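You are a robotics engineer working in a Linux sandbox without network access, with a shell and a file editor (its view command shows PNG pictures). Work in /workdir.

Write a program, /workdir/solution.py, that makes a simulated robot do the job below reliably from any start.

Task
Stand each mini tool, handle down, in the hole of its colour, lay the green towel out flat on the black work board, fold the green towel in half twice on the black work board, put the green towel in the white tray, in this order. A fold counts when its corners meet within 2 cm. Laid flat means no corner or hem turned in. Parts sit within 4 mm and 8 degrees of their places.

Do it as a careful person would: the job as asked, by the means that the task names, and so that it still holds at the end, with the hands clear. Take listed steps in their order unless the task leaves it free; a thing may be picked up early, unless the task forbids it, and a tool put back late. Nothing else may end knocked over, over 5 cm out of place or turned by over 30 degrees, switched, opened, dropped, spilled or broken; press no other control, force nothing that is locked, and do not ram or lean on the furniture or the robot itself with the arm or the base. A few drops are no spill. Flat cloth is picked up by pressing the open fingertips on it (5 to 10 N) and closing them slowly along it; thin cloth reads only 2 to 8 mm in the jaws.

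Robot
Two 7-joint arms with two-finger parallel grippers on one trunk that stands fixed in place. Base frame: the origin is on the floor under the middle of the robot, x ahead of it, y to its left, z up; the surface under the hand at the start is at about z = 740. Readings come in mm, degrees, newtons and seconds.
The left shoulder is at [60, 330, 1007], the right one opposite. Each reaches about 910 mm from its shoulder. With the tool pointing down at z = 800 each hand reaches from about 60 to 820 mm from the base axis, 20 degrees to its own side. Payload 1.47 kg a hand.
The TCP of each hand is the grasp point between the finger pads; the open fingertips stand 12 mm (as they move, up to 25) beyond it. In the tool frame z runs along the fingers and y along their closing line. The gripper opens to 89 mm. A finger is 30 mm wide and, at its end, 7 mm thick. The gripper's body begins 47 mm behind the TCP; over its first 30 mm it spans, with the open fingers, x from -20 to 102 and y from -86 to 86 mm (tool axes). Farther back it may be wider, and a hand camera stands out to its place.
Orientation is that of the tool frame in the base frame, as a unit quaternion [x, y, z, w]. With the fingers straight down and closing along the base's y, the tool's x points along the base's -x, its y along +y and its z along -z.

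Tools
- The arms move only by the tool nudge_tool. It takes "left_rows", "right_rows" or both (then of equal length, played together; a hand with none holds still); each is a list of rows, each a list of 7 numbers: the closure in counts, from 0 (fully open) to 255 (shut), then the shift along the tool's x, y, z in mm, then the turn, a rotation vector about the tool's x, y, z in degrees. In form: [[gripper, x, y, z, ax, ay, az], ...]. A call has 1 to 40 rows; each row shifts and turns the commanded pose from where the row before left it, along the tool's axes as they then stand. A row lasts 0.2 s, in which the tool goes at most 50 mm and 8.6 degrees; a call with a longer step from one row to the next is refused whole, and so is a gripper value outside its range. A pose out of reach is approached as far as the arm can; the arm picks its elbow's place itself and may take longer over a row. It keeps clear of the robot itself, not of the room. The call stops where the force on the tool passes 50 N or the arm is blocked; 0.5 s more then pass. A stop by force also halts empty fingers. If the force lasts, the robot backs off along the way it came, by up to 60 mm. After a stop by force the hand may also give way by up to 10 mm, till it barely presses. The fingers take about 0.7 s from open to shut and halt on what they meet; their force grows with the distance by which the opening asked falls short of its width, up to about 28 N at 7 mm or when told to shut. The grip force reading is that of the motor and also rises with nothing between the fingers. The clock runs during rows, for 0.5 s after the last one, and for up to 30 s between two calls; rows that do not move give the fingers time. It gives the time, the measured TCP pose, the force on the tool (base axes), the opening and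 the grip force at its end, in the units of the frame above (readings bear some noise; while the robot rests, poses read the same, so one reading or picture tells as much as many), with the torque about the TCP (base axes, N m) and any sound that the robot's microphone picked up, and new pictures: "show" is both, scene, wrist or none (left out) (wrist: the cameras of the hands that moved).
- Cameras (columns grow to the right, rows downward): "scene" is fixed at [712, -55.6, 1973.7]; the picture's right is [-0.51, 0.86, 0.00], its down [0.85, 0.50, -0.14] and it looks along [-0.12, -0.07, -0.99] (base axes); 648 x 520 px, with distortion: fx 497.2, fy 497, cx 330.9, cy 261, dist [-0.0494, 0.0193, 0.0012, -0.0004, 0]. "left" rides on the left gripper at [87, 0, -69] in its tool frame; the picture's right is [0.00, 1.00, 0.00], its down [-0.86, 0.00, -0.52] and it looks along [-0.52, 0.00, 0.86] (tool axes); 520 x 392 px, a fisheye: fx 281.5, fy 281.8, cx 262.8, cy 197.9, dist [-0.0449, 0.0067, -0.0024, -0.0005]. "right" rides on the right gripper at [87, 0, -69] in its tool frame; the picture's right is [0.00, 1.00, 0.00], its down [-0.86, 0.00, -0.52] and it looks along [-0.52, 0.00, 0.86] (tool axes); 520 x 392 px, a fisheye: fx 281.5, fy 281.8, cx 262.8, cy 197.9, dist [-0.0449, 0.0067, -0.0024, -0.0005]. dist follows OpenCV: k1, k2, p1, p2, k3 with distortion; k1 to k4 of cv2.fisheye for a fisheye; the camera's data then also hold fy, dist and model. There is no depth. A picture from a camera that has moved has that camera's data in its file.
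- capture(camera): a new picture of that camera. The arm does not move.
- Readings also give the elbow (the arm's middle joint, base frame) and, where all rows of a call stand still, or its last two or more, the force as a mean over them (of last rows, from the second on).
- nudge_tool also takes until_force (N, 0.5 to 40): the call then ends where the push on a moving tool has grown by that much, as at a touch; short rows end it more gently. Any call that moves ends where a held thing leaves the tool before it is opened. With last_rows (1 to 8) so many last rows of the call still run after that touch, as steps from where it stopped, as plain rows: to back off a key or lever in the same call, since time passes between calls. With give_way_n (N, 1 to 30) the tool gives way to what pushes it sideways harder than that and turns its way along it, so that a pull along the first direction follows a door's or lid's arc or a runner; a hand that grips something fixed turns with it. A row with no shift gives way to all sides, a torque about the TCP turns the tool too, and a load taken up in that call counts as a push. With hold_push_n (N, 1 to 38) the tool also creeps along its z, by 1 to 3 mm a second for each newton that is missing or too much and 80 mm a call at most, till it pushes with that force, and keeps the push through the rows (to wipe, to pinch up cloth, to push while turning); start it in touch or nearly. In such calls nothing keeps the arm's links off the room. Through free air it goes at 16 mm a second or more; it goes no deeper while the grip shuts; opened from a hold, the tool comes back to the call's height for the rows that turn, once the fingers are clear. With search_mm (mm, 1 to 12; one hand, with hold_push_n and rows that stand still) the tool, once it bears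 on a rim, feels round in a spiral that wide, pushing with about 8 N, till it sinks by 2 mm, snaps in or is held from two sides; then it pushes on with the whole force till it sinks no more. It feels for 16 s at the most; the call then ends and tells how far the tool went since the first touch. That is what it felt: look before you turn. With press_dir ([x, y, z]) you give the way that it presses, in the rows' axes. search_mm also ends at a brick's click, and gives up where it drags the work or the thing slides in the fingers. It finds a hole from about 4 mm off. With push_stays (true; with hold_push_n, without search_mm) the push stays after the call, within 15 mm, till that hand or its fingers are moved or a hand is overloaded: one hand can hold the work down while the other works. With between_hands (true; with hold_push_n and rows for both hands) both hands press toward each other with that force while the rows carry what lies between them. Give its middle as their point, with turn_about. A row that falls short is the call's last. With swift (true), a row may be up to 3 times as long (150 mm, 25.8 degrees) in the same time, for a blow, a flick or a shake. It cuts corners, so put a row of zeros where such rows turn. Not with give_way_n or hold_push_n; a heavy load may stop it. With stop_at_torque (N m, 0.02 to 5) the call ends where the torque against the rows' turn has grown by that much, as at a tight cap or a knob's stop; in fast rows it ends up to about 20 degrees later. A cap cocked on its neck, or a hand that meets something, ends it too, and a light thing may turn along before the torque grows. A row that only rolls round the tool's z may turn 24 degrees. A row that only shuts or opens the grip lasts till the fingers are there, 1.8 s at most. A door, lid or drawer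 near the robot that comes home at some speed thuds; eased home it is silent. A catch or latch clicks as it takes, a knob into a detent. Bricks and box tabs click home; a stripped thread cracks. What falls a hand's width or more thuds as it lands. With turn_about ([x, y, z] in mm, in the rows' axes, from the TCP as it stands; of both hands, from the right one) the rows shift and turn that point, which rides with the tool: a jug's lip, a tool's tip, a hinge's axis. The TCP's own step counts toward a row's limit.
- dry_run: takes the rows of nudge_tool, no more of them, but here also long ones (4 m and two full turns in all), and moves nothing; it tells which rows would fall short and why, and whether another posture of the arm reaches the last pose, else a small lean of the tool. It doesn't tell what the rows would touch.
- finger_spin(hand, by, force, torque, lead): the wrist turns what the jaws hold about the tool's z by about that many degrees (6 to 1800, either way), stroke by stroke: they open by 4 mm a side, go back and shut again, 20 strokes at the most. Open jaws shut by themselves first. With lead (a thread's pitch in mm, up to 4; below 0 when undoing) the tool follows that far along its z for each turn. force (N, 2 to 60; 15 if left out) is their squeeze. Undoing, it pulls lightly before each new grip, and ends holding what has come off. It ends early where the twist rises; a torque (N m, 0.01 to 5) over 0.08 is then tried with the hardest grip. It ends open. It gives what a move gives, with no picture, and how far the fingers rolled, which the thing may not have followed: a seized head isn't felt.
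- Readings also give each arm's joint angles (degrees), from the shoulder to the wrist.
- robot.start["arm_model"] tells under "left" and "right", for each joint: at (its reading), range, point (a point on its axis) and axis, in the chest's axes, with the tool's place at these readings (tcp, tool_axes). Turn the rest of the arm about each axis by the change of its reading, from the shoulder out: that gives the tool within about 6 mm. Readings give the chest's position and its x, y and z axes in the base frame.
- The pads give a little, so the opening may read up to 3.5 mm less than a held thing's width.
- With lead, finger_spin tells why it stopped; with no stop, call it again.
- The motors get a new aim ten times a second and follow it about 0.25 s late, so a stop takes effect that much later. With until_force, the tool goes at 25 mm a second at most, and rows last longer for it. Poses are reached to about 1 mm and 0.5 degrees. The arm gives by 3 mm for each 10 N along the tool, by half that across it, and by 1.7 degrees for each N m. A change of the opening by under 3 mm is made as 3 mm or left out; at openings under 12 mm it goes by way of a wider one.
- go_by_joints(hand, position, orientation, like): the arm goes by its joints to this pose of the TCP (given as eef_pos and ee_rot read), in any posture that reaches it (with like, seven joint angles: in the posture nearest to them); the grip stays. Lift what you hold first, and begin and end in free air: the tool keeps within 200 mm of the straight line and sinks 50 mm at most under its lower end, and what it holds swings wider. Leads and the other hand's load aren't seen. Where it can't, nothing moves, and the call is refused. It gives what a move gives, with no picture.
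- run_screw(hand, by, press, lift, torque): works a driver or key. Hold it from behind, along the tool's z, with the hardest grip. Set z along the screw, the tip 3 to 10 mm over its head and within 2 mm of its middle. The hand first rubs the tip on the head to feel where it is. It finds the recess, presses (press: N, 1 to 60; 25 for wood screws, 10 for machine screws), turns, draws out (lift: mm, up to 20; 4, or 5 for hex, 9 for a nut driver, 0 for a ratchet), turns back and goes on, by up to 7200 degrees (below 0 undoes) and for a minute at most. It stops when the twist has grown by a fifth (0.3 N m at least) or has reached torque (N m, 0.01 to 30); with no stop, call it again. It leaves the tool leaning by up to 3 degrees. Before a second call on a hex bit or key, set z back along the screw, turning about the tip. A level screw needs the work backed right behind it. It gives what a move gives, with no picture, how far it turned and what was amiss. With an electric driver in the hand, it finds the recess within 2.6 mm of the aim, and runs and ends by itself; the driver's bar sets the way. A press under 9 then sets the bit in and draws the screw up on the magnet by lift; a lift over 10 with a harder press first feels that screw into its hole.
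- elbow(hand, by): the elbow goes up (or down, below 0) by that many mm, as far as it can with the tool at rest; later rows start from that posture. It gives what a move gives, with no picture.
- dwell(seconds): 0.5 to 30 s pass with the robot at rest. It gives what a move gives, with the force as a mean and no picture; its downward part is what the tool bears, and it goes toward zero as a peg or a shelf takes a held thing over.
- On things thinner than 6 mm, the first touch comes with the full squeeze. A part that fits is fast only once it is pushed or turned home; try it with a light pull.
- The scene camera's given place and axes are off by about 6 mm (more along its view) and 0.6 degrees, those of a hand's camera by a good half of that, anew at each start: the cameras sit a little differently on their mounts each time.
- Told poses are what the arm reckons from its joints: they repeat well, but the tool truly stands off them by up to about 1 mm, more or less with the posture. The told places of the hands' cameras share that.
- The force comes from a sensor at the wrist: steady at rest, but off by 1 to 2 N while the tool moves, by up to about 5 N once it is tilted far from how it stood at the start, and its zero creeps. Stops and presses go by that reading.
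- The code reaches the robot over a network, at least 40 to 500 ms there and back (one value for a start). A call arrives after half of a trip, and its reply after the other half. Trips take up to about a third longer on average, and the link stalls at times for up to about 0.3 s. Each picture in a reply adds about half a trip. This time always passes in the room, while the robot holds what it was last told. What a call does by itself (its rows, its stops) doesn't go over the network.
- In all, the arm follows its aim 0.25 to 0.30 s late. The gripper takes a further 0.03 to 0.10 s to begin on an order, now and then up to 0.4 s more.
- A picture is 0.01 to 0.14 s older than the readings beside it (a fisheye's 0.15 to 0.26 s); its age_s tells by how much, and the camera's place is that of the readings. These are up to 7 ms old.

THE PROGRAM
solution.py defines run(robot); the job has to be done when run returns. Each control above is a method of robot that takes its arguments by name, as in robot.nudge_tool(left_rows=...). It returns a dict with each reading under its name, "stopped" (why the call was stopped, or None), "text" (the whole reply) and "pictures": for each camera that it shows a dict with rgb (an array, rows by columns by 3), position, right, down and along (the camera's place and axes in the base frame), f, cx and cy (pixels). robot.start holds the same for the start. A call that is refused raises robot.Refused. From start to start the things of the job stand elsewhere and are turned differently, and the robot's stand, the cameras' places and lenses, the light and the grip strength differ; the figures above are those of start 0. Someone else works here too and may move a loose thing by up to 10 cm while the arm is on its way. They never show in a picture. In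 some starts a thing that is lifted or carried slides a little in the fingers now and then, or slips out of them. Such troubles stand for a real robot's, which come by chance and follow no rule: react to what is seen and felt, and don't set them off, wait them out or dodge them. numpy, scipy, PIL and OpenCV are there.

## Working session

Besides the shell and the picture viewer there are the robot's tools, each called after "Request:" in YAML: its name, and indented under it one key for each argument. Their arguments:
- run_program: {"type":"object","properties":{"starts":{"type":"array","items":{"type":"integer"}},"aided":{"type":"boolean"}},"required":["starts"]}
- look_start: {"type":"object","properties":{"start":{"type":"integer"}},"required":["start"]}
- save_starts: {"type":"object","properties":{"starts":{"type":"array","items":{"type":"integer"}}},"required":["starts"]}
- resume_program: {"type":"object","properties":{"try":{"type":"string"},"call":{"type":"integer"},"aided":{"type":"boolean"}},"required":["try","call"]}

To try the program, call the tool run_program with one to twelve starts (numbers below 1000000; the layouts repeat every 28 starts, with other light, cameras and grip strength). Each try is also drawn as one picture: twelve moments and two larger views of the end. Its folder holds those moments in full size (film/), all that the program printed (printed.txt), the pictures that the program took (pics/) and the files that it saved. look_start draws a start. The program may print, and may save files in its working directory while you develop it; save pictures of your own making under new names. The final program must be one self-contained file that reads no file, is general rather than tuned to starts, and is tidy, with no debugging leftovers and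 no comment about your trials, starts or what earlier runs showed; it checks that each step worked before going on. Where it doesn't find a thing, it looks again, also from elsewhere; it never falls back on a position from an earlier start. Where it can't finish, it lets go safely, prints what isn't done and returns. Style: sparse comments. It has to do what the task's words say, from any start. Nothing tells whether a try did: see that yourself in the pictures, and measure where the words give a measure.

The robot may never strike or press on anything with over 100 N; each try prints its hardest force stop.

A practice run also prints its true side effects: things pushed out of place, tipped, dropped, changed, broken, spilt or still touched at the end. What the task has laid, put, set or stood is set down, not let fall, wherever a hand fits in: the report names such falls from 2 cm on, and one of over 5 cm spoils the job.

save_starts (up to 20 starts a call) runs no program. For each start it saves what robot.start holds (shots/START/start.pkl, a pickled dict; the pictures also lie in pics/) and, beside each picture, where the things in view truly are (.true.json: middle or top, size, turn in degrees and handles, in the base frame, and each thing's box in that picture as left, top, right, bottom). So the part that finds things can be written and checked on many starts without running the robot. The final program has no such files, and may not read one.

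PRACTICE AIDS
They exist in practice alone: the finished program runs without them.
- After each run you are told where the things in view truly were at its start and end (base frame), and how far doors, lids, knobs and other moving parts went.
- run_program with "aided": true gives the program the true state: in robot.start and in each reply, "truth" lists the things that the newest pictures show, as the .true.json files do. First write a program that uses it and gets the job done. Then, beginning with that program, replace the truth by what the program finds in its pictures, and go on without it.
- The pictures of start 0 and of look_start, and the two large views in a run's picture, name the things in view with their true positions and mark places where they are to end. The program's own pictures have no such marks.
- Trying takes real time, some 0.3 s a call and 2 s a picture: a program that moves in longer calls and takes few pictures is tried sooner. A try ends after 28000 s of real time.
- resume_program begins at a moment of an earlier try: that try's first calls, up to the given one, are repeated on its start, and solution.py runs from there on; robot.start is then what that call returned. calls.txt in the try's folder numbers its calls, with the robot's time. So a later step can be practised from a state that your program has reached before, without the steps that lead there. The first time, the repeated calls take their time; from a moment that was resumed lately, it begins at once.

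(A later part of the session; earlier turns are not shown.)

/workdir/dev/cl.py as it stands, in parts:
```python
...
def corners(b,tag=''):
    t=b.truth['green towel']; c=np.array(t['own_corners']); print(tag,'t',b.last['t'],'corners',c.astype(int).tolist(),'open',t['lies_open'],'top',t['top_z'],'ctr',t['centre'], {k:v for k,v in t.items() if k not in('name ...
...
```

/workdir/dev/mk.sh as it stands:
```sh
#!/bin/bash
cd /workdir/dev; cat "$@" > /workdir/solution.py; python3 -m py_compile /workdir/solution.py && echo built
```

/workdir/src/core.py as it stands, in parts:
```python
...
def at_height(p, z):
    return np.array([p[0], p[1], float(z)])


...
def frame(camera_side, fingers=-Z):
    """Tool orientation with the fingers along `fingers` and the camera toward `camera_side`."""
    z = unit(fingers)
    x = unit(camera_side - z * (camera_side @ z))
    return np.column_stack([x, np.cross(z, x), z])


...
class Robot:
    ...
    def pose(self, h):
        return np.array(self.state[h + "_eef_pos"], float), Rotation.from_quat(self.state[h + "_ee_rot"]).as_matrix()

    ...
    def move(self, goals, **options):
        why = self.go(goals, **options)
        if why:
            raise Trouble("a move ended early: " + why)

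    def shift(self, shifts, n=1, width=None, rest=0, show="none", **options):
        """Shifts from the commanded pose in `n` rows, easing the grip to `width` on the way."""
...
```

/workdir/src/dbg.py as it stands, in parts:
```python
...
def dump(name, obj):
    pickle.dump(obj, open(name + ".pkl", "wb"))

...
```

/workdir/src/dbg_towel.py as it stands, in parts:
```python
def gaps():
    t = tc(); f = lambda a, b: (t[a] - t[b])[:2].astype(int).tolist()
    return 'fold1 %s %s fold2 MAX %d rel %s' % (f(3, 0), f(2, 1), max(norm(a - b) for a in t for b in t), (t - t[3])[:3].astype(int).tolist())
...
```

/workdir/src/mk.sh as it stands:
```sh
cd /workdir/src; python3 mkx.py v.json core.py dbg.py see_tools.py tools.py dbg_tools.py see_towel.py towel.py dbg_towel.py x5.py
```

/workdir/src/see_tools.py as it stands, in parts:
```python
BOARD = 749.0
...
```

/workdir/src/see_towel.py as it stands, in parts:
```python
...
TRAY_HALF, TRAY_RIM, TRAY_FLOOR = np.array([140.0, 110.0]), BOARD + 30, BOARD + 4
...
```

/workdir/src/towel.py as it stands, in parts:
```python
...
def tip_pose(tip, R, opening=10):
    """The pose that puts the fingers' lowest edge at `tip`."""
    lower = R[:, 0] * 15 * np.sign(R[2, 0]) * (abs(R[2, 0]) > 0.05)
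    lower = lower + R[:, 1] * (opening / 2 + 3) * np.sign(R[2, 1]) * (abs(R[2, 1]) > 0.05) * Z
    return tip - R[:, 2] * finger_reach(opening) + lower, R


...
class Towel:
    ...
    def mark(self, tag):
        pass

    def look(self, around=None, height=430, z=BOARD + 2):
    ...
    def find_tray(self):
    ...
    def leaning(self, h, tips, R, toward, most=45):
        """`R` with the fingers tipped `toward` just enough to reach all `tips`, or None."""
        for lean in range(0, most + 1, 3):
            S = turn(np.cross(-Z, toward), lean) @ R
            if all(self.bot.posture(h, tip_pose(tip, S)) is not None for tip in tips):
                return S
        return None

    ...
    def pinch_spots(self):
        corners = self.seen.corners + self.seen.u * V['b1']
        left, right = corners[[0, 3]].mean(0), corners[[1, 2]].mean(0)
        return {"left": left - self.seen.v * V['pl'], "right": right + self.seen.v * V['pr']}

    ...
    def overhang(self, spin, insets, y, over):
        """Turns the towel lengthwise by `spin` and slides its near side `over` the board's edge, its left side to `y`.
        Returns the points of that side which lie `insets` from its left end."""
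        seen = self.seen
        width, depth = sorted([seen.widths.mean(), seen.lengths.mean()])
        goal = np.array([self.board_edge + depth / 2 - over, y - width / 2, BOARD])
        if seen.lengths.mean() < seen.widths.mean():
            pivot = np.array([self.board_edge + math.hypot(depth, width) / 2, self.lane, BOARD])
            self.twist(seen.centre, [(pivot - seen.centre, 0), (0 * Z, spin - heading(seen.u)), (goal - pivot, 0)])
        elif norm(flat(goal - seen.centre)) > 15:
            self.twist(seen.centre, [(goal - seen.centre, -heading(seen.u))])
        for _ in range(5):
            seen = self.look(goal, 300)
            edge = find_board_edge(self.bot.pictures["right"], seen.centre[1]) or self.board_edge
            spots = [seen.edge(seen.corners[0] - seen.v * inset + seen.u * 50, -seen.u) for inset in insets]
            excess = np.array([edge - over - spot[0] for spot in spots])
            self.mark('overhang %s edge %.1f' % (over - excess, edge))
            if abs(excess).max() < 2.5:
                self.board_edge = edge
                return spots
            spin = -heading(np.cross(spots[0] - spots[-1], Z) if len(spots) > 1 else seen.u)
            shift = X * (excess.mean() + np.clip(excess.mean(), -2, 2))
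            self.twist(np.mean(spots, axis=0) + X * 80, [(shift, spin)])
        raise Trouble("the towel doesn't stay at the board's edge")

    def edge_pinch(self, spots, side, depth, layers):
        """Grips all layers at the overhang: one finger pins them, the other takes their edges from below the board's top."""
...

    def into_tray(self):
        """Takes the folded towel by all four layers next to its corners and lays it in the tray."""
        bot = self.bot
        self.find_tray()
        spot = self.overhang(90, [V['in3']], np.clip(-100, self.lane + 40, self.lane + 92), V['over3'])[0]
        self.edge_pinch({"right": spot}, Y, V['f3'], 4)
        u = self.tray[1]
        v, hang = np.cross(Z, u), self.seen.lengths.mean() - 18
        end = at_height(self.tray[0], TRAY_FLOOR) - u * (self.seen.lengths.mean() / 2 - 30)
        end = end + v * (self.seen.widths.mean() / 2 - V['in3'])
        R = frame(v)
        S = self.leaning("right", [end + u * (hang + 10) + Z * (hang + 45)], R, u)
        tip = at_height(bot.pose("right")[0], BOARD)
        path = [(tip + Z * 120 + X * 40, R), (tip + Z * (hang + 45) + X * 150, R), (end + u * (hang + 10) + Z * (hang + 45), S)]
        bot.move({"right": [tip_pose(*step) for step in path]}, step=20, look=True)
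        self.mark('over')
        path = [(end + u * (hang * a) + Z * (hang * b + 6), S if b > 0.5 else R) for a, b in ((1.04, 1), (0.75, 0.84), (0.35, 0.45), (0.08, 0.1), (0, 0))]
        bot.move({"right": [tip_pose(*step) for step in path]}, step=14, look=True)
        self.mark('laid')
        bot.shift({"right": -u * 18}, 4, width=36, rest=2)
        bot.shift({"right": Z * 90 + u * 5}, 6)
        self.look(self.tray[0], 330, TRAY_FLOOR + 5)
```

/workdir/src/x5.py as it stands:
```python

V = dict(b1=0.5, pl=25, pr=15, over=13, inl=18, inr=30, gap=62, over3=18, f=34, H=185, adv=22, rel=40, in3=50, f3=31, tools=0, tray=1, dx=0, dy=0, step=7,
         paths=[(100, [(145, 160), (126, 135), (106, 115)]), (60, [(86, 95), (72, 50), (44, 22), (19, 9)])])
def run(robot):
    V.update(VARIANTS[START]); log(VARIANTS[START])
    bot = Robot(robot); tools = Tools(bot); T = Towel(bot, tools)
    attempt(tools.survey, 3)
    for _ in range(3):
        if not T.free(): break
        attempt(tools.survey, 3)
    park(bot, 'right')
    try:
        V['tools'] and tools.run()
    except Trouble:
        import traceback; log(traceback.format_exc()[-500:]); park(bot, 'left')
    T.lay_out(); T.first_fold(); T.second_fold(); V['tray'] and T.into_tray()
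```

View /workdir/tmp/s.png

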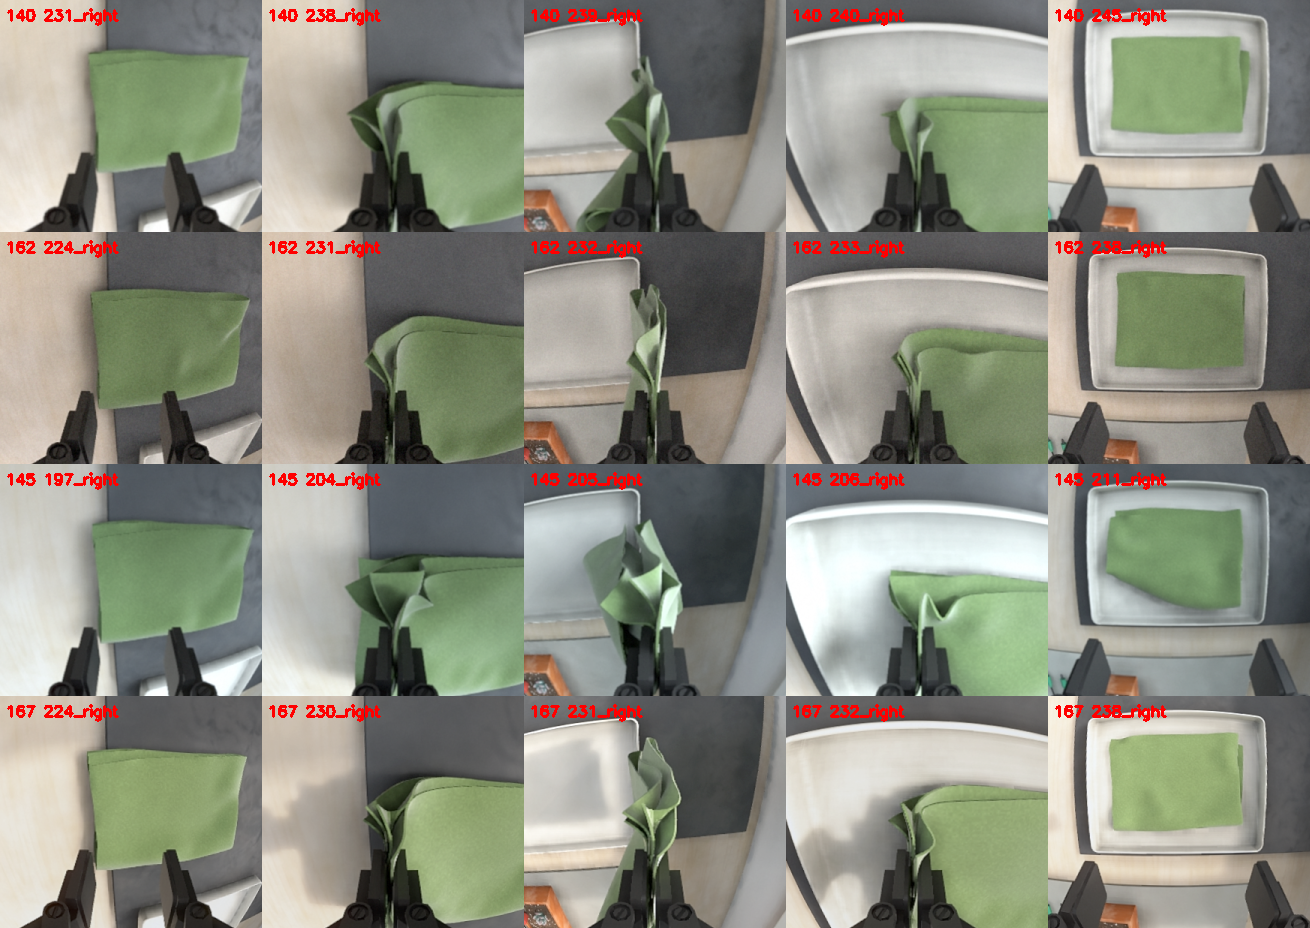

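```bash
cd /workdir; for d in runs/03[3-8]_start*; do echo "${d#runs/} $(head -1 $d/log.txt | grep -oE "'(b1|pl)': [-0-9.]+" | tr -d "'" | tr '\n' ' ') $(grep -hE 'OFF|GAP1' $d/log.txt | tr -d "'" | tr '\n' ' ' | sed 's/ \+/ /g')"; done | grep OFF
```

```text
038_start169   OFF [3.0, 0.3] My [0.06, 0.18] GAP1 fold1 [9, -3] [5, -3] [211. 212.] [299. 308.] 
038_start171 pl: 15   OFF [6.7, 0.5] My [0.15, 0.15] GAP1 fold1 [7, -17] [28, -16] [211. 218.] [299. 306.] 
038_start173   OFF [1.0, 0.1] My [0.11, 0.08] GAP1 fold1 [8, -5] [5, -4] [211. 212.] [302. 309.] 
038_start177 pl: 15   OFF [-0.4, 1.3] My [0.16, 0.13] GAP1 fold1 [8, -4] [3, -4] [210. 212.] [301. 307.] 
038_start178 pl: 15   OFF [1.1, -1.5] My [0.03, 0.09] GAP1 fold1 [6, -7] [9, -6] [210. 212.] [301. 310.] 
038_start180   OFF [-0.4, 1.6] My [0.06, 0.08] GAP1 fold1 [9, -6] [7, -5] [207. 213.] [301. 308.] 
038_start183 pl: 15   OFF [4.0, 1.3] My [0.11, 0.13] GAP1 fold1 [9, -3] [5, -3] [211. 212.] [301. 309.] 
038_start184   OFF [3.3, 1.6] My [0.03, 0.16] GAP1 fold1 [10, -2] [7, -3] [210. 212.] [300. 310.] 
038_start185   OFF [2.3, 1.5] My [0.10, 0.11] GAP1 fold1 [6, -5] [4, -5] [209. 212.] [301. 307.] 
038_start188   OFF [1.5, -2.3] My [0.10, 0.19] GAP1 fold1 [7, -4] [6, -4] [212. 212.] [302. 307.] 
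038_start191 pl: 15   OFF [1.4, -0.7] My [0.14, 0.18] GAP1 fold1 [8, -5] [7, -5] [212. 209.] [300. 306.] 
038_start194 pl: 15   OFF [2.3, 0.5] My [0.08, 0.15] GAP1 fold1 [15, -10] [7, -10] [211. 183.] [307. 301.] 
```

```bash
cd /workdir/src; cp towel.py towel_v3.py; python3 - <<'E'
s=open('towel.py').read()
s=s.replace('''        width, depth = sorted([seen.widths.mean(), seen.lengths.mean()])
        goal = np.array([self.board_edge + depth / 2 - over, y - width / 2, BOARD])
        if seen.lengths.mean() < seen.widths.mean():
''','''        width, depth = (seen.widths.mean(), seen.lengths.mean())[::-1 if spin else 1]
        goal = np.array([self.board_edge + depth / 2 - over, y - width / 2, BOARD])
        if spin:
''')
s=s[:s.index('    def into_tray(self):')]+'''    def into_tray(self):
        bot = self.bot
        self.find_tray()
        mode = V['mode']
        spin = {'A': 0, 'D': -90, 'H': 90}[mode]
        width, depth = (self.seen.widths.mean(), self.seen.lengths.mean())[::-1 if spin else 1]
        inset = V['in3'] or width / 2
        spot = self.overhang(spin, [inset], np.clip(-100, self.lane + 40, self.lane + 92), V['over3'])[0]
        self.mark('ready ' + gaps().split('fold2')[1])
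        side = -Y if mode == 'A' else Y
        self.edge_pinch({"right": spot}, side, V['f3'], 4)
        u = np.cross(Z, self.tray[1]) if mode == 'A' else self.tray[1]
        rim = TRAY_HALF[1 if mode == 'A' else 0] - 3
        v, hang = np.cross(Z, u), depth - V['f3'] + 10
        end = at_height(self.tray[0], TRAY_FLOOR) - u * (depth / 2 - V['f3']) + v * (width / 2 - inset)
        R = frame(v * side[1])
        tip = at_height(bot.pose("right")[0], BOARD)
        d = (at_height(self.tray[0], TRAY_FLOOR) - end) @ u + rim
        if V['drape']:
            path = [(d + 50, hang + 45), (d + 50, hang + 8), (d - 20, hang + 5), (d - 0.6 * hang, 0.82 * hang), (0.22 * hang, 0.42 * hang), (0.06 * hang, 0.12 * hang + 6), (0, 6)]
        else:
            path = [(hang + 10, hang + 45)] + [(a * hang, b * hang + 6) for a, b in ((1.04, 1), (0.75, 0.84), (0.35, 0.45), (0.08, 0.1), (0, 0))]
        S = self.leaning("right", [end + u * path[0][0] + Z * path[0][1]], R, X)
        poses = [tip_pose(end + u * a + Z * b, S if b > 0.6 * hang else R) for a, b in path]
        bot.move({"right": [tip_pose(tip + Z * 100 + X * 30, frame(side)), tip_pose(tip + Z * (hang + 45) + X * (hang - 10), frame(side)), poses[0]]}, step=20, look=True)
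        self.mark('over')
        bot.look('scene')
        bot.move({"right": poses[1:4]}, step=14, look=True)
        bot.look('scene')
        bot.move({"right": poses[4:]}, step=14, look=True)
        bot.look('scene')
        self.mark('laid ' + gaps().split('fold2')[1])
        bot.shift({"right": -u * 18}, 4, width=36, rest=2)
        bot.shift({"right": Z * 90 + u * 5}, 6)
        self.look(self.tray[0], 330, TRAY_FLOOR + 5)
'''
s=s.replace("corners = self.seen.corners + self.seen.u * V['b1']\n        left, right = corners[[0, 3]].mean(0), corners[[1, 2]].mean(0)","corners = self.seen.corners\n        left, right = corners[[0, 3]].mean(0) + self.seen.u * V['b1'], corners[[1, 2]].mean(0)")
open('towel.py','w').write(s)
s=open('x5.py').read()
s=s.replace("b1=0.5","mode='A', drape=0, b1=-2").replace("in3=50, f3=31","in3=0, f3=40").replace("over3=18","over3=20")
open('x5.py','w').write(s)
import json
json.dump({"197":{}, "198":{"drape":1}, "200":{}, "202":{"drape":1}, "206":{"f3":50,"over3":24}, "208":{"drape":1,"f3":50,"over3":24}, "209":{"in3":125}, "211":{"drape":1,"in3":125},
 "212":{"mode":"D"}, "213":{"mode":"D","drape":1}, "214":{"mode":"D","f3":31,"over3":17}, "216":{"mode":"D","drape":1,"f3":31,"over3":17}},open('v.json','w'))
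E
sh mk.sh; grep -n "fold 1\|def overhang" -A8 towel.py | head -20
```

```text
built [197, 198, 200, 202, 206, 208, 209, 211, 212, 213, 214, 216]
238:    def overhang(self, spin, insets, y, over):
239-        """Turns the towel lengthwise by `spin` and slides its near side `over` the board's edge, its left side to `y`.
240-        Returns the points of that side which lie `insets` from its left end."""
241-        seen = self.seen
242-        width, depth = (seen.widths.mean(), seen.lengths.mean())[::-1 if spin else 1]
243-        goal = np.array([self.board_edge + depth / 2 - over, y - width / 2, BOARD])
244-        if spin:
245-            pivot = np.array([self.board_edge + math.hypot(depth, width) / 2, self.lane, BOARD])
246-            self.twist(seen.centre, [(pivot - seen.centre, 0), (0 * Z, spin - heading(seen.u)), (goal - pivot, 0)])
```

Request:
run_program:
  starts: [197,198,200,202,206,208,209,211,212,213,214,216]
  aided: true

```text
start 197: the program ran to its end; ended at 261 s after 98 calls; force stops 0; side effects: none; picture: runs/039_start197/film.png
truly, at the start (base frame, mm): mini trowel middle [485.0, 230.0, 756.0], turned 179.0 degrees; mini dibber middle [529.0, 234.0, 756.0], turned 179.0 degrees; mini rake middle [573.0, 232.0, 758.0], turned 179.0 degrees; mini brush middle [617.0, 236.0, 756.0], turned 178.0 degrees; mini spade middle [661.0, 234.0, 756.0], turned 179.0 degrees; mini lifter middle [705.0, 233.0, 756.0], turned 179.0 degrees; mini tamper middle [749.0, 238.0, 756.0], turned 179.0 degrees; mini pick middle [793.0, 232.0, 756.0], turned 180.0 degrees; green towel middle [725.0, -178.0, 750.0], its own corners [[512.0, -18.0, 750.0], [506.0, -318.0, 752.0], [929.0, -331.0, 750.0], [934.0, -31.0, 750.0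]], 100% lying open; black work board top [725.0, -135.0, 749.0], turned -90.0 degrees; tray top [625.0, -460.0, 753.0], turned -90.0 degrees
truly, at the end (base frame, mm): mini trowel middle [485.0, 230.0, 756.0], turned 179.0 degrees; mini dibber middle [529.0, 234.0, 756.0], turned 179.0 degrees; mini rake middle [573.0, 232.0, 758.0], turned 179.0 degrees; mini brush middle [617.0, 236.0, 756.0], turned 178.0 degrees; mini spade middle [661.0, 234.0, 756.0], turned 179.0 degrees; mini lifter middle [705.0, 233.0, 756.0], turned 179.0 degrees; mini tamper middle [749.0, 238.0, 756.0], turned 179.0 degrees; mini pick middle [793.0, 232.0, 756.0], turned 180.0 degrees; green towel middle [623.0, -458.0, 763.0], its own corners [[541.0, -383.0, 754.0], [539.0, -374.0, 754.0], [534.0, -392.0, 759.0], [572.0, -419.0, 754.0]], 25% lying open; black work board top [725.0, -135.0, 749.0], turned -90.0 degrees; tray top [625.0, -460.0, 753.0], turned -90.0 degrees; white tray middle [625.0, -460.0, 764.0], turned -90.0 degrees; tool block middle [640.0, 93.0, 769.0], turned 0.0 degrees; planted trough middle [495.0, -810.0, 790.0], turned -90.0 degrees; tube end middle [377.0, -719.0, 755.0], turned 37.0 degrees; tube end middle [333.0, -719.0, 755.0], turned 48.0 degrees
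truly, parts that move: light switch rocker turns from -7 (shut) to 7 (open) degrees: 7 at the start, 7 to 7 on the way, 7 at the end

start 198: the program ran to its end; ended at 294 s after 103 calls; force stops 0; side effects: none; picture: runs/039_start198/film.png
truly, at the start (base frame, mm): mini trowel middle [485.0, 230.0, 756.0], turned 179.0 degrees; mini dibber middle [529.0, 234.0, 756.0], turned 179.0 degrees; mini rake middle [573.0, 232.0, 758.0], turned 179.0 degrees; mini brush middle [617.0, 236.0, 756.0], turned 178.0 degrees; mini spade middle [661.0, 234.0, 756.0], turned 179.0 degrees; mini lifter middle [705.0, 233.0, 756.0], turned 179.0 degrees; mini tamper middle [749.0, 238.0, 756.0], turned 179.0 degrees; mini pick middle [793.0, 232.0, 756.0], turned 180.0 degrees; green towel middle [699.0, -161.0, 750.0], its own corners [[466.0, -32.0, 750.0], [502.0, -329.0, 752.0], [922.0, -284.0, 750.0], [886.0, 14.0, 750.0]], 100% lying open; black work board top [725.0, -135.0, 749.0], turned -90.0 degrees; tray top [625.0, -460.0, 753.0], turned -90.0 degrees
truly, at the end (base frame, mm): mini trowel middle [485.0, 230.0, 756.0], turned 179.0 degrees; mini dibber middle [529.0, 234.0, 756.0], turned 179.0 degrees; mini rake middle [573.0, 232.0, 758.0], turned 179.0 degrees; mini brush middle [617.0, 236.0, 756.0], turned 178.0 degrees; mini spade middle [661.0, 234.0, 756.0], turned 179.0 degrees; mini lifter middle [705.0, 233.0, 756.0], turned 179.0 degrees; mini tamper middle [749.0, 238.0, 756.0], turned 179.0 degrees; mini pick middle [793.0, 232.0, 756.0], turned 180.0 degrees; green towel middle [628.0, -398.0, 768.0], its own corners [[582.0, -252.0, 750.0], [590.0, -257.0, 752.0], [544.0, -375.0, 764.0], [578.0, -354.0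, 769.0]], 31% lying open; black work board top [725.0, -135.0, 749.0], turned -90.0 degrees; tray top [625.0, -460.0, 753.0], turned -90.0 degrees; white tray middle [625.0, -460.0, 764.0], turned -90.0 degrees; tool block middle [640.0, 93.0, 769.0], turned 0.0 degrees; black work board middle [725.0, -135.0, 744.0], turned -90.0 degrees
truly, parts that move: light switch rocker turns from -7 (shut) to 7 (open) degrees: 7 at the start, 7 to 7 on the way, 7 at the end

start 200: the program ran to its end; ended at 252 s after 105 calls; force stops 0; side effects: none; picture: runs/039_start200/film.png
truly, at the start (base frame, mm): mini trowel middle [485.0, 230.0, 756.0], turned 179.0 degrees; mini dibber middle [529.0, 234.0, 756.0], turned 179.0 degrees; mini rake middle [573.0, 232.0, 758.0], turned 179.0 degrees; mini brush middle [617.0, 236.0, 756.0], turned 178.0 degrees; mini spade middle [661.0, 234.0, 756.0], turned 179.0 degrees; mini lifter middle [705.0, 233.0, 756.0], turned 179.0 degrees; mini tamper middle [749.0, 238.0, 756.0], turned 179.0 degrees; mini pick middle [793.0, 232.0, 756.0], turned 180.0 degrees; green towel middle [628.0, -124.0, 749.0], its own corners [[402.0, 14.0, 741.0], [425.0, -285.0, 743.0], [846.0, -256.0, 750.0], [822.0, 44.0, 750.0]], 100% lying open; black work board top [725.0, -135.0, 749.0], turned -90.0 degrees; tray top [625.0, -460.0, 753.0], turned -90.0 degrees; tool block middle [640.0, 93.0, 769.0], turned 0.0 degrees; black work board middle [725.0, -135.0, 744.0], turned -90.0 degrees
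truly, at the end (base frame, mm): mini trowel middle [485.0, 230.0, 756.0], turned 179.0 degrees; mini dibber middle [529.0, 234.0, 756.0], turned 179.0 degrees; mini rake middle [573.0, 232.0, 758.0], turned 179.0 degrees; mini brush middle [617.0, 236.0, 756.0], turned 178.0 degrees; mini spade middle [661.0, 234.0, 756.0], turned 179.0 degrees; mini lifter middle [705.0, 233.0, 756.0], turned 179.0 degrees; mini tamper middle [749.0, 238.0, 756.0], turned 179.0 degrees; mini pick middle [793.0, 232.0, 756.0], turned 180.0 degrees; green towel middle [621.0, -406.0, 772.0], its own corners [[604.0, -266.0, 750.0], [672.0, -390.0, 769.0], [601.0, -368.0, 795.0], [552.0, -355.0, 790.0]], 26% lying open; black work board top [725.0, -135.0, 749.0], turned -90.0 degrees; tray top [625.0, -460.0, 753.0], turned -90.0 degrees; white tray middle [625.0, -460.0, 764.0], turned -90.0 degrees; tool block middle [640.0, 93.0, 769.0], turned 0.0 degrees
truly, parts that move: light switch rocker turns from -7 (shut) to 7 (open) degrees: 7 at the start, 7 to 7 on the way, 7 at the end

start 202: the program ran to its end; ended at 303 s after 104 calls; force stops 0; side effects: none; picture: runs/039_start202/film.png
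truly, at the start (base frame, mm): mini trowel middle [485.0, 230.0, 756.0], turned 179.0 degrees; mini dibber middle [529.0, 234.0, 756.0], turned 179.0 degrees; mini rake middle [573.0, 232.0, 758.0], turned 179.0 degrees; mini brush middle [617.0, 236.0, 756.0], turned 178.0 degrees; mini spade middle [661.0, 234.0, 756.0], turned 179.0 degrees; mini lifter middle [705.0, 233.0, 756.0], turned 179.0 degrees; mini tamper middle [749.0, 238.0, 756.0], turned 179.0 degrees; mini pick middle [793.0, 232.0, 756.0], turned 180.0 degrees; green towel middle [669.0, -176.0, 750.0], its own corners [[460.0, -11.0, 750.0], [447.0, -311.0, 752.0], [869.0, -333.0, 750.0], [882.0, -33.0, 750.0]], 100% lying open; black work board top [725.0, -135.0, 749.0], turned -90.0 degrees; tray top [625.0, -460.0, 753.0], turned -90.0 degrees; black work board middle [725.0, -135.0, 744.0], turned -90.0 degrees; white tray middle [625.0, -460.0, 764.0], turned -90.0 degrees
truly, at the end (base frame, mm): mini trowel middle [485.0, 230.0, 756.0], turned 179.0 degrees; mini dibber middle [529.0, 234.0, 756.0], turned 179.0 degrees; mini rake middle [573.0, 232.0, 758.0], turned 179.0 degrees; mini brush middle [617.0, 236.0, 756.0], turned 178.0 degrees; mini spade middle [661.0, 234.0, 756.0], turned 179.0 degrees; mini lifter middle [705.0, 233.0, 756.0], turned 179.0 degrees; mini tamper middle [749.0, 238.0, 756.0], turned 179.0 degrees; mini pick middle [793.0, 232.0, 756.0], turned 180.0 degrees; green towel middle [620.0, -390.0, 769.0], its own corners [[596.0, -229.0, 750.0], [607.0, -234.0, 752.0], [540.0, -373.0, 760.0], [554.0, -360.0, 754.0]], 32% lying open; black work board top [725.0, -135.0, 749.0], turned -90.0 degrees; tray top [625.0, -460.0, 753.0], turned -90.0 degrees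; white tray middle [625.0, -460.0, 764.0], turned -90.0 degrees; tool block middle [640.0, 93.0, 769.0], turned 0.0 degrees; tube end middle [377.0, -719.0, 755.0], turned 37.0 degrees; planted trough middle [495.0, -810.0, 790.0], turned -90.0 degrees

start 206: the program ran to its end; ended at 239 s after 96 calls; force stops 0; side effects: none; picture: runs/039_start206/film.png
truly, at the start (base frame, mm): mini trowel middle [485.0, 230.0, 756.0], turned 179.0 degrees; mini dibber middle [529.0, 234.0, 756.0], turned 179.0 degrees; mini rake middle [573.0, 232.0, 758.0], turned 179.0 degrees; mini brush middle [617.0, 236.0, 756.0], turned 178.0 degrees; mini spade middle [661.0, 234.0, 756.0], turned 179.0 degrees; mini lifter middle [705.0, 233.0, 756.0], turned 179.0 degrees; mini tamper middle [749.0, 238.0, 756.0], turned 179.0 degrees; mini pick middle [793.0, 232.0, 756.0], turned 180.0 degrees; green towel middle [663.0, -121.0, 750.0], its own corners [[440.0, 25.0, 750.0], [454.0, -275.0, 752.0], [876.0, -260.0, 750.0], [863.0, 40.0, 750.0]], 100% lying open; black work board top [725.0, -135.0, 749.0], turned -90.0 degrees; tray top [625.0, -460.0, 753.0], turned -90.0 degrees
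truly, at the end (base frame, mm): mini trowel middle [485.0, 230.0, 756.0], turned 179.0 degrees; mini dibber middle [529.0, 234.0, 756.0], turned 179.0 degrees; mini rake middle [573.0, 232.0, 758.0], turned 179.0 degrees; mini brush middle [617.0, 236.0, 756.0], turned 178.0 degrees; mini spade middle [661.0, 234.0, 756.0], turned 179.0 degrees; mini lifter middle [705.0, 233.0, 756.0], turned 179.0 degrees; mini tamper middle [749.0, 238.0, 756.0], turned 179.0 degrees; mini pick middle [793.0, 232.0, 756.0], turned 180.0 degrees; green towel middle [623.0, -452.0, 761.0], its own corners [[524.0, -386.0, 754.0], [527.0, -368.0, 754.0], [526.0, -382.0, 760.0], [559.0, -408.0, 754.0]], 28% lying open; black work board top [725.0, -135.0, 749.0], turned -90.0 degrees; tray top [625.0, -460.0, 753.0], turned -90.0 degrees; white tray middle [625.0, -460.0, 764.0], turned -90.0 degrees; tool block middle [640.0, 93.0, 769.0], turned 0.0 degrees; planted trough middle [495.0, -810.0, 790.0], turned -90.0 degrees; tube end middle [377.0, -719.0, 755.0], turned 37.0 degrees; tube end middle [333.0, -719.0, 755.0], turned 48.0 degrees
truly, parts that move: light switch rocker turns from -7 (shut) to 7 (open) degrees: 7 at the start, 7 to 7 on the way, 7 at the end

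start 208: the program ran to its end; ended at 255 s after 93 calls; force stops 0; side effects: none; picture: runs/039_start208/film.png
truly, at the start (base frame, mm): mini trowel middle [485.0, 130.0, 756.0], turned 179.0 degrees; mini dibber middle [529.0, 134.0, 756.0], turned 179.0 degrees; mini rake middle [573.0, 132.0, 758.0], turned 179.0 degrees; mini brush middle [617.0, 136.0, 756.0], turned 178.0 degrees; mini spade middle [661.0, 134.0, 756.0], turned 179.0 degrees; mini lifter middle [705.0, 133.0, 756.0], turned 179.0 degrees; mini tamper middle [749.0, 138.0, 756.0], turned 179.0 degrees; mini pick middle [793.0, 132.0, 756.0], turned 180.0 degrees; green towel middle [725.0, -255.0, 750.0], its own corners [[531.0, -73.0, 750.0], [492.0, -370.0, 752.0], [911.0, -429.0, 750.0], [949.0, -132.0, 750.0]], 100% lying open; black work board top [725.0, -235.0, 749.0], turned -90.0 degrees; tray top [625.0, -560.0, 753.0], turned -90.0 degrees; tool block middle [640.0, -7.0, 769.0], turned 0.0 degrees
truly, at the end (base frame, mm): mini trowel middle [485.0, 130.0, 756.0], turned 179.0 degrees; mini dibber middle [529.0, 134.0, 756.0], turned 179.0 degrees; mini rake middle [573.0, 132.0, 758.0], turned 179.0 degrees; mini brush middle [617.0, 136.0, 756.0], turned 178.0 degrees; mini spade middle [661.0, 134.0, 756.0], turned 179.0 degrees; mini lifter middle [705.0, 133.0, 756.0], turned 179.0 degrees; mini tamper middle [749.0, 138.0, 756.0], turned 179.0 degrees; mini pick middle [793.0, 132.0, 756.0], turned 180.0 degrees; green towel middle [631.0, -542.0, 758.0], its own corners [[529.0, -476.0, 754.0], [523.0, -469.0, 756.0], [530.0, -481.0, 759.0], [544.0, -477.0, 754.0]], 28% lying open; black work board top [725.0, -235.0, 749.0], turned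 -90.0 degrees; tray top [625.0, -560.0, 753.0], turned -90.0 degrees; white tray middle [625.0, -560.0, 764.0], turned -90.0 degrees; tool block middle [640.0, -7.0, 769.0], turned 0.0 degrees; planted trough middle [495.0, -910.0, 790.0], turned -90.0 degrees; tube end middle [377.0, -819.0, 755.0], turned 37.0 degrees; tube end middle [333.0, -819.0, 755.0], turned 48.0 degrees
truly, parts that move: light switch rocker turns from -7 (shut) to 7 (open) degrees: 7 at the start, 7 to 7 on the way, 7 at the end

start 209: the program ran to its end; ended at 257 s after 102 calls; force stops 0; side effects: none; picture: runs/039_start209/film.png
truly, at the start (base frame, mm): mini trowel middle [485.0, 230.0, 756.0], turned 179.0 degrees; mini dibber middle [529.0, 234.0, 756.0], turned 179.0 degrees; mini rake middle [573.0, 232.0, 758.0], turned 179.0 degrees; mini brush middle [617.0, 236.0, 756.0], turned 178.0 degrees; mini spade middle [661.0, 234.0, 756.0], turned 179.0 degrees; mini lifter middle [705.0, 233.0, 756.0], turned 179.0 degrees; mini tamper middle [749.0, 238.0, 756.0], turned 179.0 degrees; mini pick middle [793.0, 232.0, 756.0], turned 180.0 degrees; green towel middle [654.0, -160.0, 750.0], its own corners [[422.0, -30.0, 744.0], [456.0, -328.0, 752.0], [876.0, -284.0, 750.0], [842.0, 14.0, 750.0]], 100% lying open; black work board top [725.0, -135.0, 749.0], turned -90.0 degrees; tray top [625.0, -460.0, 753.0], turned -90.0 degrees; black work board middle [725.0, -135.0, 744.0], turned -90.0 degrees; tool block middle [640.0, 93.0, 769.0], turned 0.0 degrees
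truly, at the end (base frame, mm): mini trowel middle [485.0, 230.0, 756.0], turned 179.0 degrees; mini dibber middle [529.0, 234.0, 756.0], turned 179.0 degrees; mini rake middle [573.0, 232.0, 758.0], turned 179.0 degrees; mini brush middle [617.0, 236.0, 756.0], turned 178.0 degrees; mini spade middle [661.0, 234.0, 756.0], turned 179.0 degrees; mini lifter middle [705.0, 233.0, 756.0], turned 179.0 degrees; mini tamper middle [749.0, 238.0, 756.0], turned 179.0 degrees; mini pick middle [793.0, 232.0, 756.0], turned 180.0 degrees; green towel middle [632.0, -452.0, 761.0], its own corners [[529.0, -374.0, 754.0], [531.0, -375.0, 756.0], [531.0, -392.0, 758.0], [614.0, -396.0, 754.0]], 25% lying open; black work board top [725.0, -135.0, 749.0], turned -90.0 degrees; tray top [625.0, -460.0, 753.0], turned -90.0 degrees; white tray middle [625.0, -460.0, 764.0], turned -90.0 degrees; tool block middle [640.0, 93.0, 769.0], turned 0.0 degrees; planted trough middle [495.0, -810.0, 790.0], turned -90.0 degrees; tube end middle [333.0, -719.0, 755.0], turned 48.0 degrees
truly, parts that move: light switch rocker turns from -7 (shut) to 7 (open) degrees: 7 at the start, 7 to 7 on the way, 7 at the end

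start 211: the program ran to its end; ended at 256 s after 97 calls; force stops 0; side effects: none; picture: runs/039_start211/film.png
truly, at the start (base frame, mm): mini trowel middle [485.0, 180.0, 756.0], turned 179.0 degrees; mini dibber middle [529.0, 184.0, 756.0], turned 179.0 degrees; mini rake middle [573.0, 182.0, 758.0], turned 179.0 degrees; mini brush middle [617.0, 186.0, 756.0], turned 178.0 degrees; mini spade middle [661.0, 184.0, 756.0], turned 179.0 degrees; mini lifter middle [705.0, 183.0, 756.0], turned 179.0 degrees; mini tamper middle [749.0, 188.0, 756.0], turned 179.0 degrees; mini pick middle [793.0, 182.0, 756.0], turned 180.0 degrees; green towel middle [706.0, -193.0, 750.0], its own corners [[494.0, -31.0, 750.0], [486.0, -331.0, 752.0], [908.0, -348.0, 750.0], [917.0, -47.0, 750.0]], 100% lying open; black work board top [725.0, -185.0, 749.0], turned -90.0 degrees; tray top [625.0, -510.0, 753.0], turned -90.0 degrees; white tray middle [625.0, -510.0, 764.0], turned -90.0 degrees; black work board middle [725.0, -185.0, 744.0], turned -90.0 degrees
truly, at the end (base frame, mm): mini trowel middle [485.0, 180.0, 756.0], turned 179.0 degrees; mini dibber middle [529.0, 184.0, 756.0], turned 179.0 degrees; mini rake middle [573.0, 182.0, 758.0], turned 179.0 degrees; mini brush middle [617.0, 186.0, 756.0], turned 178.0 degrees; mini spade middle [661.0, 184.0, 756.0], turned 179.0 degrees; mini lifter middle [705.0, 183.0, 756.0], turned 179.0 degrees; mini tamper middle [749.0, 188.0, 756.0], turned 179.0 degrees; mini pick middle [793.0, 182.0, 756.0], turned 180.0 degrees; green towel middle [631.0, -499.0, 758.0], its own corners [[536.0, -412.0, 755.0], [543.0, -412.0, 757.0], [544.0, -420.0, 759.0], [548.0, -418.0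, 754.0]], 26% lying open; black work board top [725.0, -185.0, 749.0], turned -90.0 degrees; tray top [625.0, -510.0, 753.0], turned -90.0 degrees; white tray middle [625.0, -510.0, 764.0], turned -90.0 degrees; tool block middle [640.0, 43.0, 769.0], turned 0.0 degrees; planted trough middle [495.0, -860.0, 790.0], turned -90.0 degrees; tube end middle [377.0, -769.0, 755.0], turned 37.0 degrees; tube end middle [333.0, -769.0, 755.0], turned 48.0 degrees

start 212: the program ran to its end; ended at 264 s after 104 calls; force stops 0; side effects: none; picture: runs/039_start212/film.png
truly, at the start (base frame, mm): mini trowel middle [485.0, 130.0, 756.0], turned 179.0 degrees; mini dibber middle [529.0, 134.0, 756.0], turned 179.0 degrees; mini rake middle [573.0, 132.0, 758.0], turned 179.0 degrees; mini brush middle [617.0, 136.0, 756.0], turned 178.0 degrees; mini spade middle [661.0, 134.0, 756.0], turned 179.0 degrees; mini lifter middle [705.0, 133.0, 756.0], turned 179.0 degrees; mini tamper middle [749.0, 138.0, 756.0], turned 179.0 degrees; mini pick middle [793.0, 132.0, 756.0], turned 180.0 degrees; green towel middle [664.0, -220.0, 750.0], its own corners [[437.0, -80.0, 750.0], [459.0, -380.0, 752.0], [881.0, -353.0, 750.0], [859.0, -54.0, 750.0]], 100% lying open; black work board top [725.0, -235.0, 749.0], turned -90.0 degrees; tray top [625.0, -560.0, 753.0], turned -90.0 degrees; white tray middle [625.0, -560.0, 764.0], turned -90.0 degrees; black work board middle [725.0, -235.0, 744.0], turned -90.0 degrees
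truly, at the end (base frame, mm): mini trowel middle [485.0, 130.0, 756.0], turned 179.0 degrees; mini dibber middle [529.0, 134.0, 756.0], turned 179.0 degrees; mini rake middle [573.0, 132.0, 758.0], turned 179.0 degrees; mini brush middle [617.0, 136.0, 756.0], turned 178.0 degrees; mini spade middle [661.0, 134.0, 756.0], turned 179.0 degrees; mini lifter middle [705.0, 133.0, 756.0], turned 179.0 degrees; mini tamper middle [749.0, 138.0, 756.0], turned 179.0 degrees; mini pick middle [793.0, 132.0, 756.0], turned 180.0 degrees; green towel middle [641.0, -554.0, 758.0], its own corners [[730.0, -642.0, 754.0], [753.0, -624.0, 754.0], [740.0, -618.0, 760.0], [724.0, -620.0, 754.0]], 29% lying open; black work board top [725.0, -235.0, 749.0], turned -90.0 degrees; tray top [625.0, -560.0, 753.0], turned -90.0 degrees; white tray middle [625.0, -560.0, 764.0], turned -90.0 degrees; tool block middle [640.0, -7.0, 769.0], turned 0.0 degrees; planted trough middle [495.0, -910.0, 790.0], turned -90.0 degrees; tube end middle [377.0, -819.0, 755.0], turned 37.0 degrees; tube end middle [333.0, -819.0, 755.0], turned 48.0 degrees
truly, parts that move: light switch rocker turns from -7 (shut) to 7 (open) degrees: 7 at the start, 7 to 7 on the way, 7 at the end

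start 213: the program ran to its end; ended at 269 s after 101 calls; force stops 0; side effects: none; picture: runs/039_start213/film.png
truly, at the start (base frame, mm): mini trowel middle [485.0, 230.0, 756.0], turned 179.0 degrees; mini dibber middle [529.0, 234.0, 756.0], turned 179.0 degrees; mini rake middle [573.0, 232.0, 758.0], turned 179.0 degrees; mini brush middle [617.0, 236.0, 756.0], turned 178.0 degrees; mini spade middle [661.0, 234.0, 756.0], turned 179.0 degrees; mini lifter middle [705.0, 233.0, 756.0], turned 179.0 degrees; mini tamper middle [749.0, 238.0, 756.0], turned 179.0 degrees; mini pick middle [793.0, 232.0, 756.0], turned 180.0 degrees; green towel middle [630.0, -114.0, 749.0], its own corners [[417.0, 43.0, 741.0], [414.0, -256.0, 744.0], [836.0, -264.0, 750.0], [838.0, 36.0, 750.0]], 100% lying open; black work board top [725.0, -135.0, 749.0], turned -90.0 degrees; tray top [625.0, -460.0, 753.0], turned -90.0 degrees; tool block middle [640.0, 93.0, 769.0], turned 0.0 degrees; black work board middle [725.0, -135.0, 744.0], turned -90.0 degrees; white tray middle [625.0, -460.0, 764.0], turned -90.0 degrees
truly, at the end (base frame, mm): mini trowel middle [485.0, 230.0, 756.0], turned 179.0 degrees; mini dibber middle [529.0, 234.0, 756.0], turned 179.0 degrees; mini rake middle [573.0, 232.0, 758.0], turned 179.0 degrees; mini brush middle [617.0, 236.0, 756.0], turned 178.0 degrees; mini spade middle [661.0, 234.0, 756.0], turned 179.0 degrees; mini lifter middle [705.0, 233.0, 756.0], turned 179.0 degrees; mini tamper middle [749.0, 238.0, 756.0], turned 179.0 degrees; mini pick middle [793.0, 232.0, 756.0], turned 180.0 degrees; green towel middle [603.0, -454.0, 758.0], its own corners [[690.0, -542.0, 754.0], [700.0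, -536.0, 756.0], [696.0, -525.0, 759.0], [688.0, -524.0, 754.0]], 27% lying open; black work board top [725.0, -135.0, 749.0], turned -90.0 degrees; tray top [625.0, -460.0, 753.0], turned -90.0 degrees; white tray middle [625.0, -460.0, 764.0], turned -90.0 degrees; tool block middle [640.0, 93.0, 769.0], turned 0.0 degrees; planted trough middle [495.0, -810.0, 790.0], turned -90.0 degrees; tube end middle [377.0, -719.0, 755.0], turned 37.0 degrees; tube end middle [333.0, -719.0, 755.0], turned 48.0 degrees

start 214: the program ran to its end; ended at 254 s after 95 calls; force stops 0; side effects: none; picture: runs/039_start214/film.png
truly, at the start (base frame, mm): mini trowel middle [485.0, 230.0, 756.0], turned 179.0 degrees; mini dibber middle [529.0, 234.0, 756.0], turned 179.0 degrees; mini rake middle [573.0, 232.0, 758.0], turned 179.0 degrees; mini brush middle [617.0, 236.0, 756.0], turned 178.0 degrees; mini spade middle [661.0, 234.0, 756.0], turned 179.0 degrees; mini lifter middle [705.0, 233.0, 756.0], turned 179.0 degrees; mini tamper middle [749.0, 238.0, 756.0], turned 179.0 degrees; mini pick middle [793.0, 232.0, 756.0], turned 180.0 degrees; green towel middle [703.0, -131.0, 750.0], its own corners [[490.0, 29.0, 750.0], [484.0, -271.0, 752.0], [906.0, -284.0, 750.0], [913.0, 16.0, 750.0]], 100% lying open; black work board top [725.0, -135.0, 749.0], turned -90.0 degrees; tray top [625.0, -460.0, 753.0], turned -90.0 degrees; black work board middle [725.0, -135.0, 744.0], turned -90.0 degrees; white tray middle [625.0, -460.0, 764.0], turned -90.0 degrees; tool block middle [640.0, 93.0, 769.0], turned 0.0 degrees
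truly, at the end (base frame, mm): mini trowel middle [485.0, 230.0, 756.0], turned 179.0 degrees; mini dibber middle [529.0, 234.0, 756.0], turned 179.0 degrees; mini rake middle [573.0, 232.0, 758.0], turned 179.0 degrees; mini brush middle [617.0, 236.0, 756.0], turned 178.0 degrees; mini spade middle [661.0, 234.0, 756.0], turned 179.0 degrees; mini lifter middle [705.0, 233.0, 756.0], turned 179.0 degrees; mini tamper middle [749.0, 238.0, 756.0], turned 179.0 degrees; mini pick middle [793.0, 232.0, 756.0], turned 180.0 degrees; green towel middle [631.0, -451.0, 758.0], its own corners [[731.0, -517.0, 754.0], [731.0, -541.0, 754.0], [732.0, -515.0, 765.0], [695.0, -487.0, 754.0]], 29% lying open; black work board top [725.0, -135.0, 749.0], turned -90.0 degrees; tray top [625.0, -460.0, 753.0], turned -90.0 degrees; white tray middle [625.0, -460.0, 764.0], turned -90.0 degrees; tool block middle [640.0, 93.0, 769.0], turned 0.0 degrees; planted trough middle [495.0, -810.0, 790.0], turned -90.0 degrees; tube end middle [377.0, -719.0, 755.0], turned 37.0 degrees; tube end middle [333.0, -719.0, 755.0], turned 48.0 degrees
truly, parts that move: light switch rocker turns from -7 (shut) to 7 (open) degrees: 7 at the start, 7 to 7 on the way, 7 at the end

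start 216: the program ran to its end; ended at 244 s after 94 calls; force stops 0; side effects: none; picture: runs/039_start216/film.png
truly, at the start (base frame, mm): mini trowel middle [485.0, 230.0, 756.0], turned 179.0 degrees; mini dibber middle [529.0, 234.0, 756.0], turned 179.0 degrees; mini rake middle [573.0, 232.0, 758.0], turned 179.0 degrees; mini brush middle [617.0, 236.0, 756.0], turned 178.0 degrees; mini spade middle [661.0, 234.0, 756.0], turned 179.0 degrees; mini lifter middle [705.0, 233.0, 756.0], turned 179.0 degrees; mini tamper middle [749.0, 238.0, 756.0], turned 179.0 degrees; mini pick middle [793.0, 232.0, 756.0], turned 180.0 degrees; green towel middle [650.0, -157.0, 750.0], its own corners [[425.0, -15.0, 745.0], [444.0, -315.0, 752.0], [866.0, -292.0, 750.0], [846.0, 7.0, 750.0]], 100% lying open; black work board top [725.0, -135.0, 749.0], turned -90.0 degrees; tray top [625.0, -460.0, 753.0], turned -90.0 degrees; black work board middle [725.0, -135.0, 744.0], turned -90.0 degrees; tool block middle [640.0, 93.0, 769.0], turned 0.0 degrees; white tray middle [625.0, -460.0, 764.0], turned -90.0 degrees
truly, at the end (base frame, mm): mini trowel middle [485.0, 230.0, 756.0], turned 179.0 degrees; mini dibber middle [529.0, 234.0, 756.0], turned 179.0 degrees; mini rake middle [573.0, 232.0, 758.0], turned 179.0 degrees; mini brush middle [617.0, 236.0, 756.0], turned 178.0 degrees; mini spade middle [661.0, 234.0, 756.0], turned 179.0 degrees; mini lifter middle [705.0, 233.0, 756.0], turned 179.0 degrees; mini tamper middle [749.0, 238.0, 756.0], turned 179.0 degrees; mini pick middle [793.0, 232.0, 756.0], turned 180.0 degrees; green towel middle [589.0, -452.0, 763.0], its own corners [[680.0, -535.0, 754.0], [715.0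, -480.0, 754.0], [702.0, -472.0, 756.0], [680.0, -496.0, 754.0]], 26% lying open; black work board top [725.0, -135.0, 749.0], turned -90.0 degrees; tray top [625.0, -460.0, 753.0], turned -90.0 degrees; white tray middle [625.0, -460.0, 764.0], turned -90.0 degrees; tool block middle [640.0, 93.0, 769.0], turned 0.0 degrees; planted trough middle [495.0, -810.0, 790.0], turned -90.0 degrees; tube end middle [377.0, -719.0, 755.0], turned 37.0 degrees; tube end middle [333.0, -719.0, 755.0], turned 48.0 degrees
truly, parts that move: light switch rocker turns from -7 (shut) to 7 (open) degrees: 7 at the start, 7 to 7 on the way, 7 at the end
```

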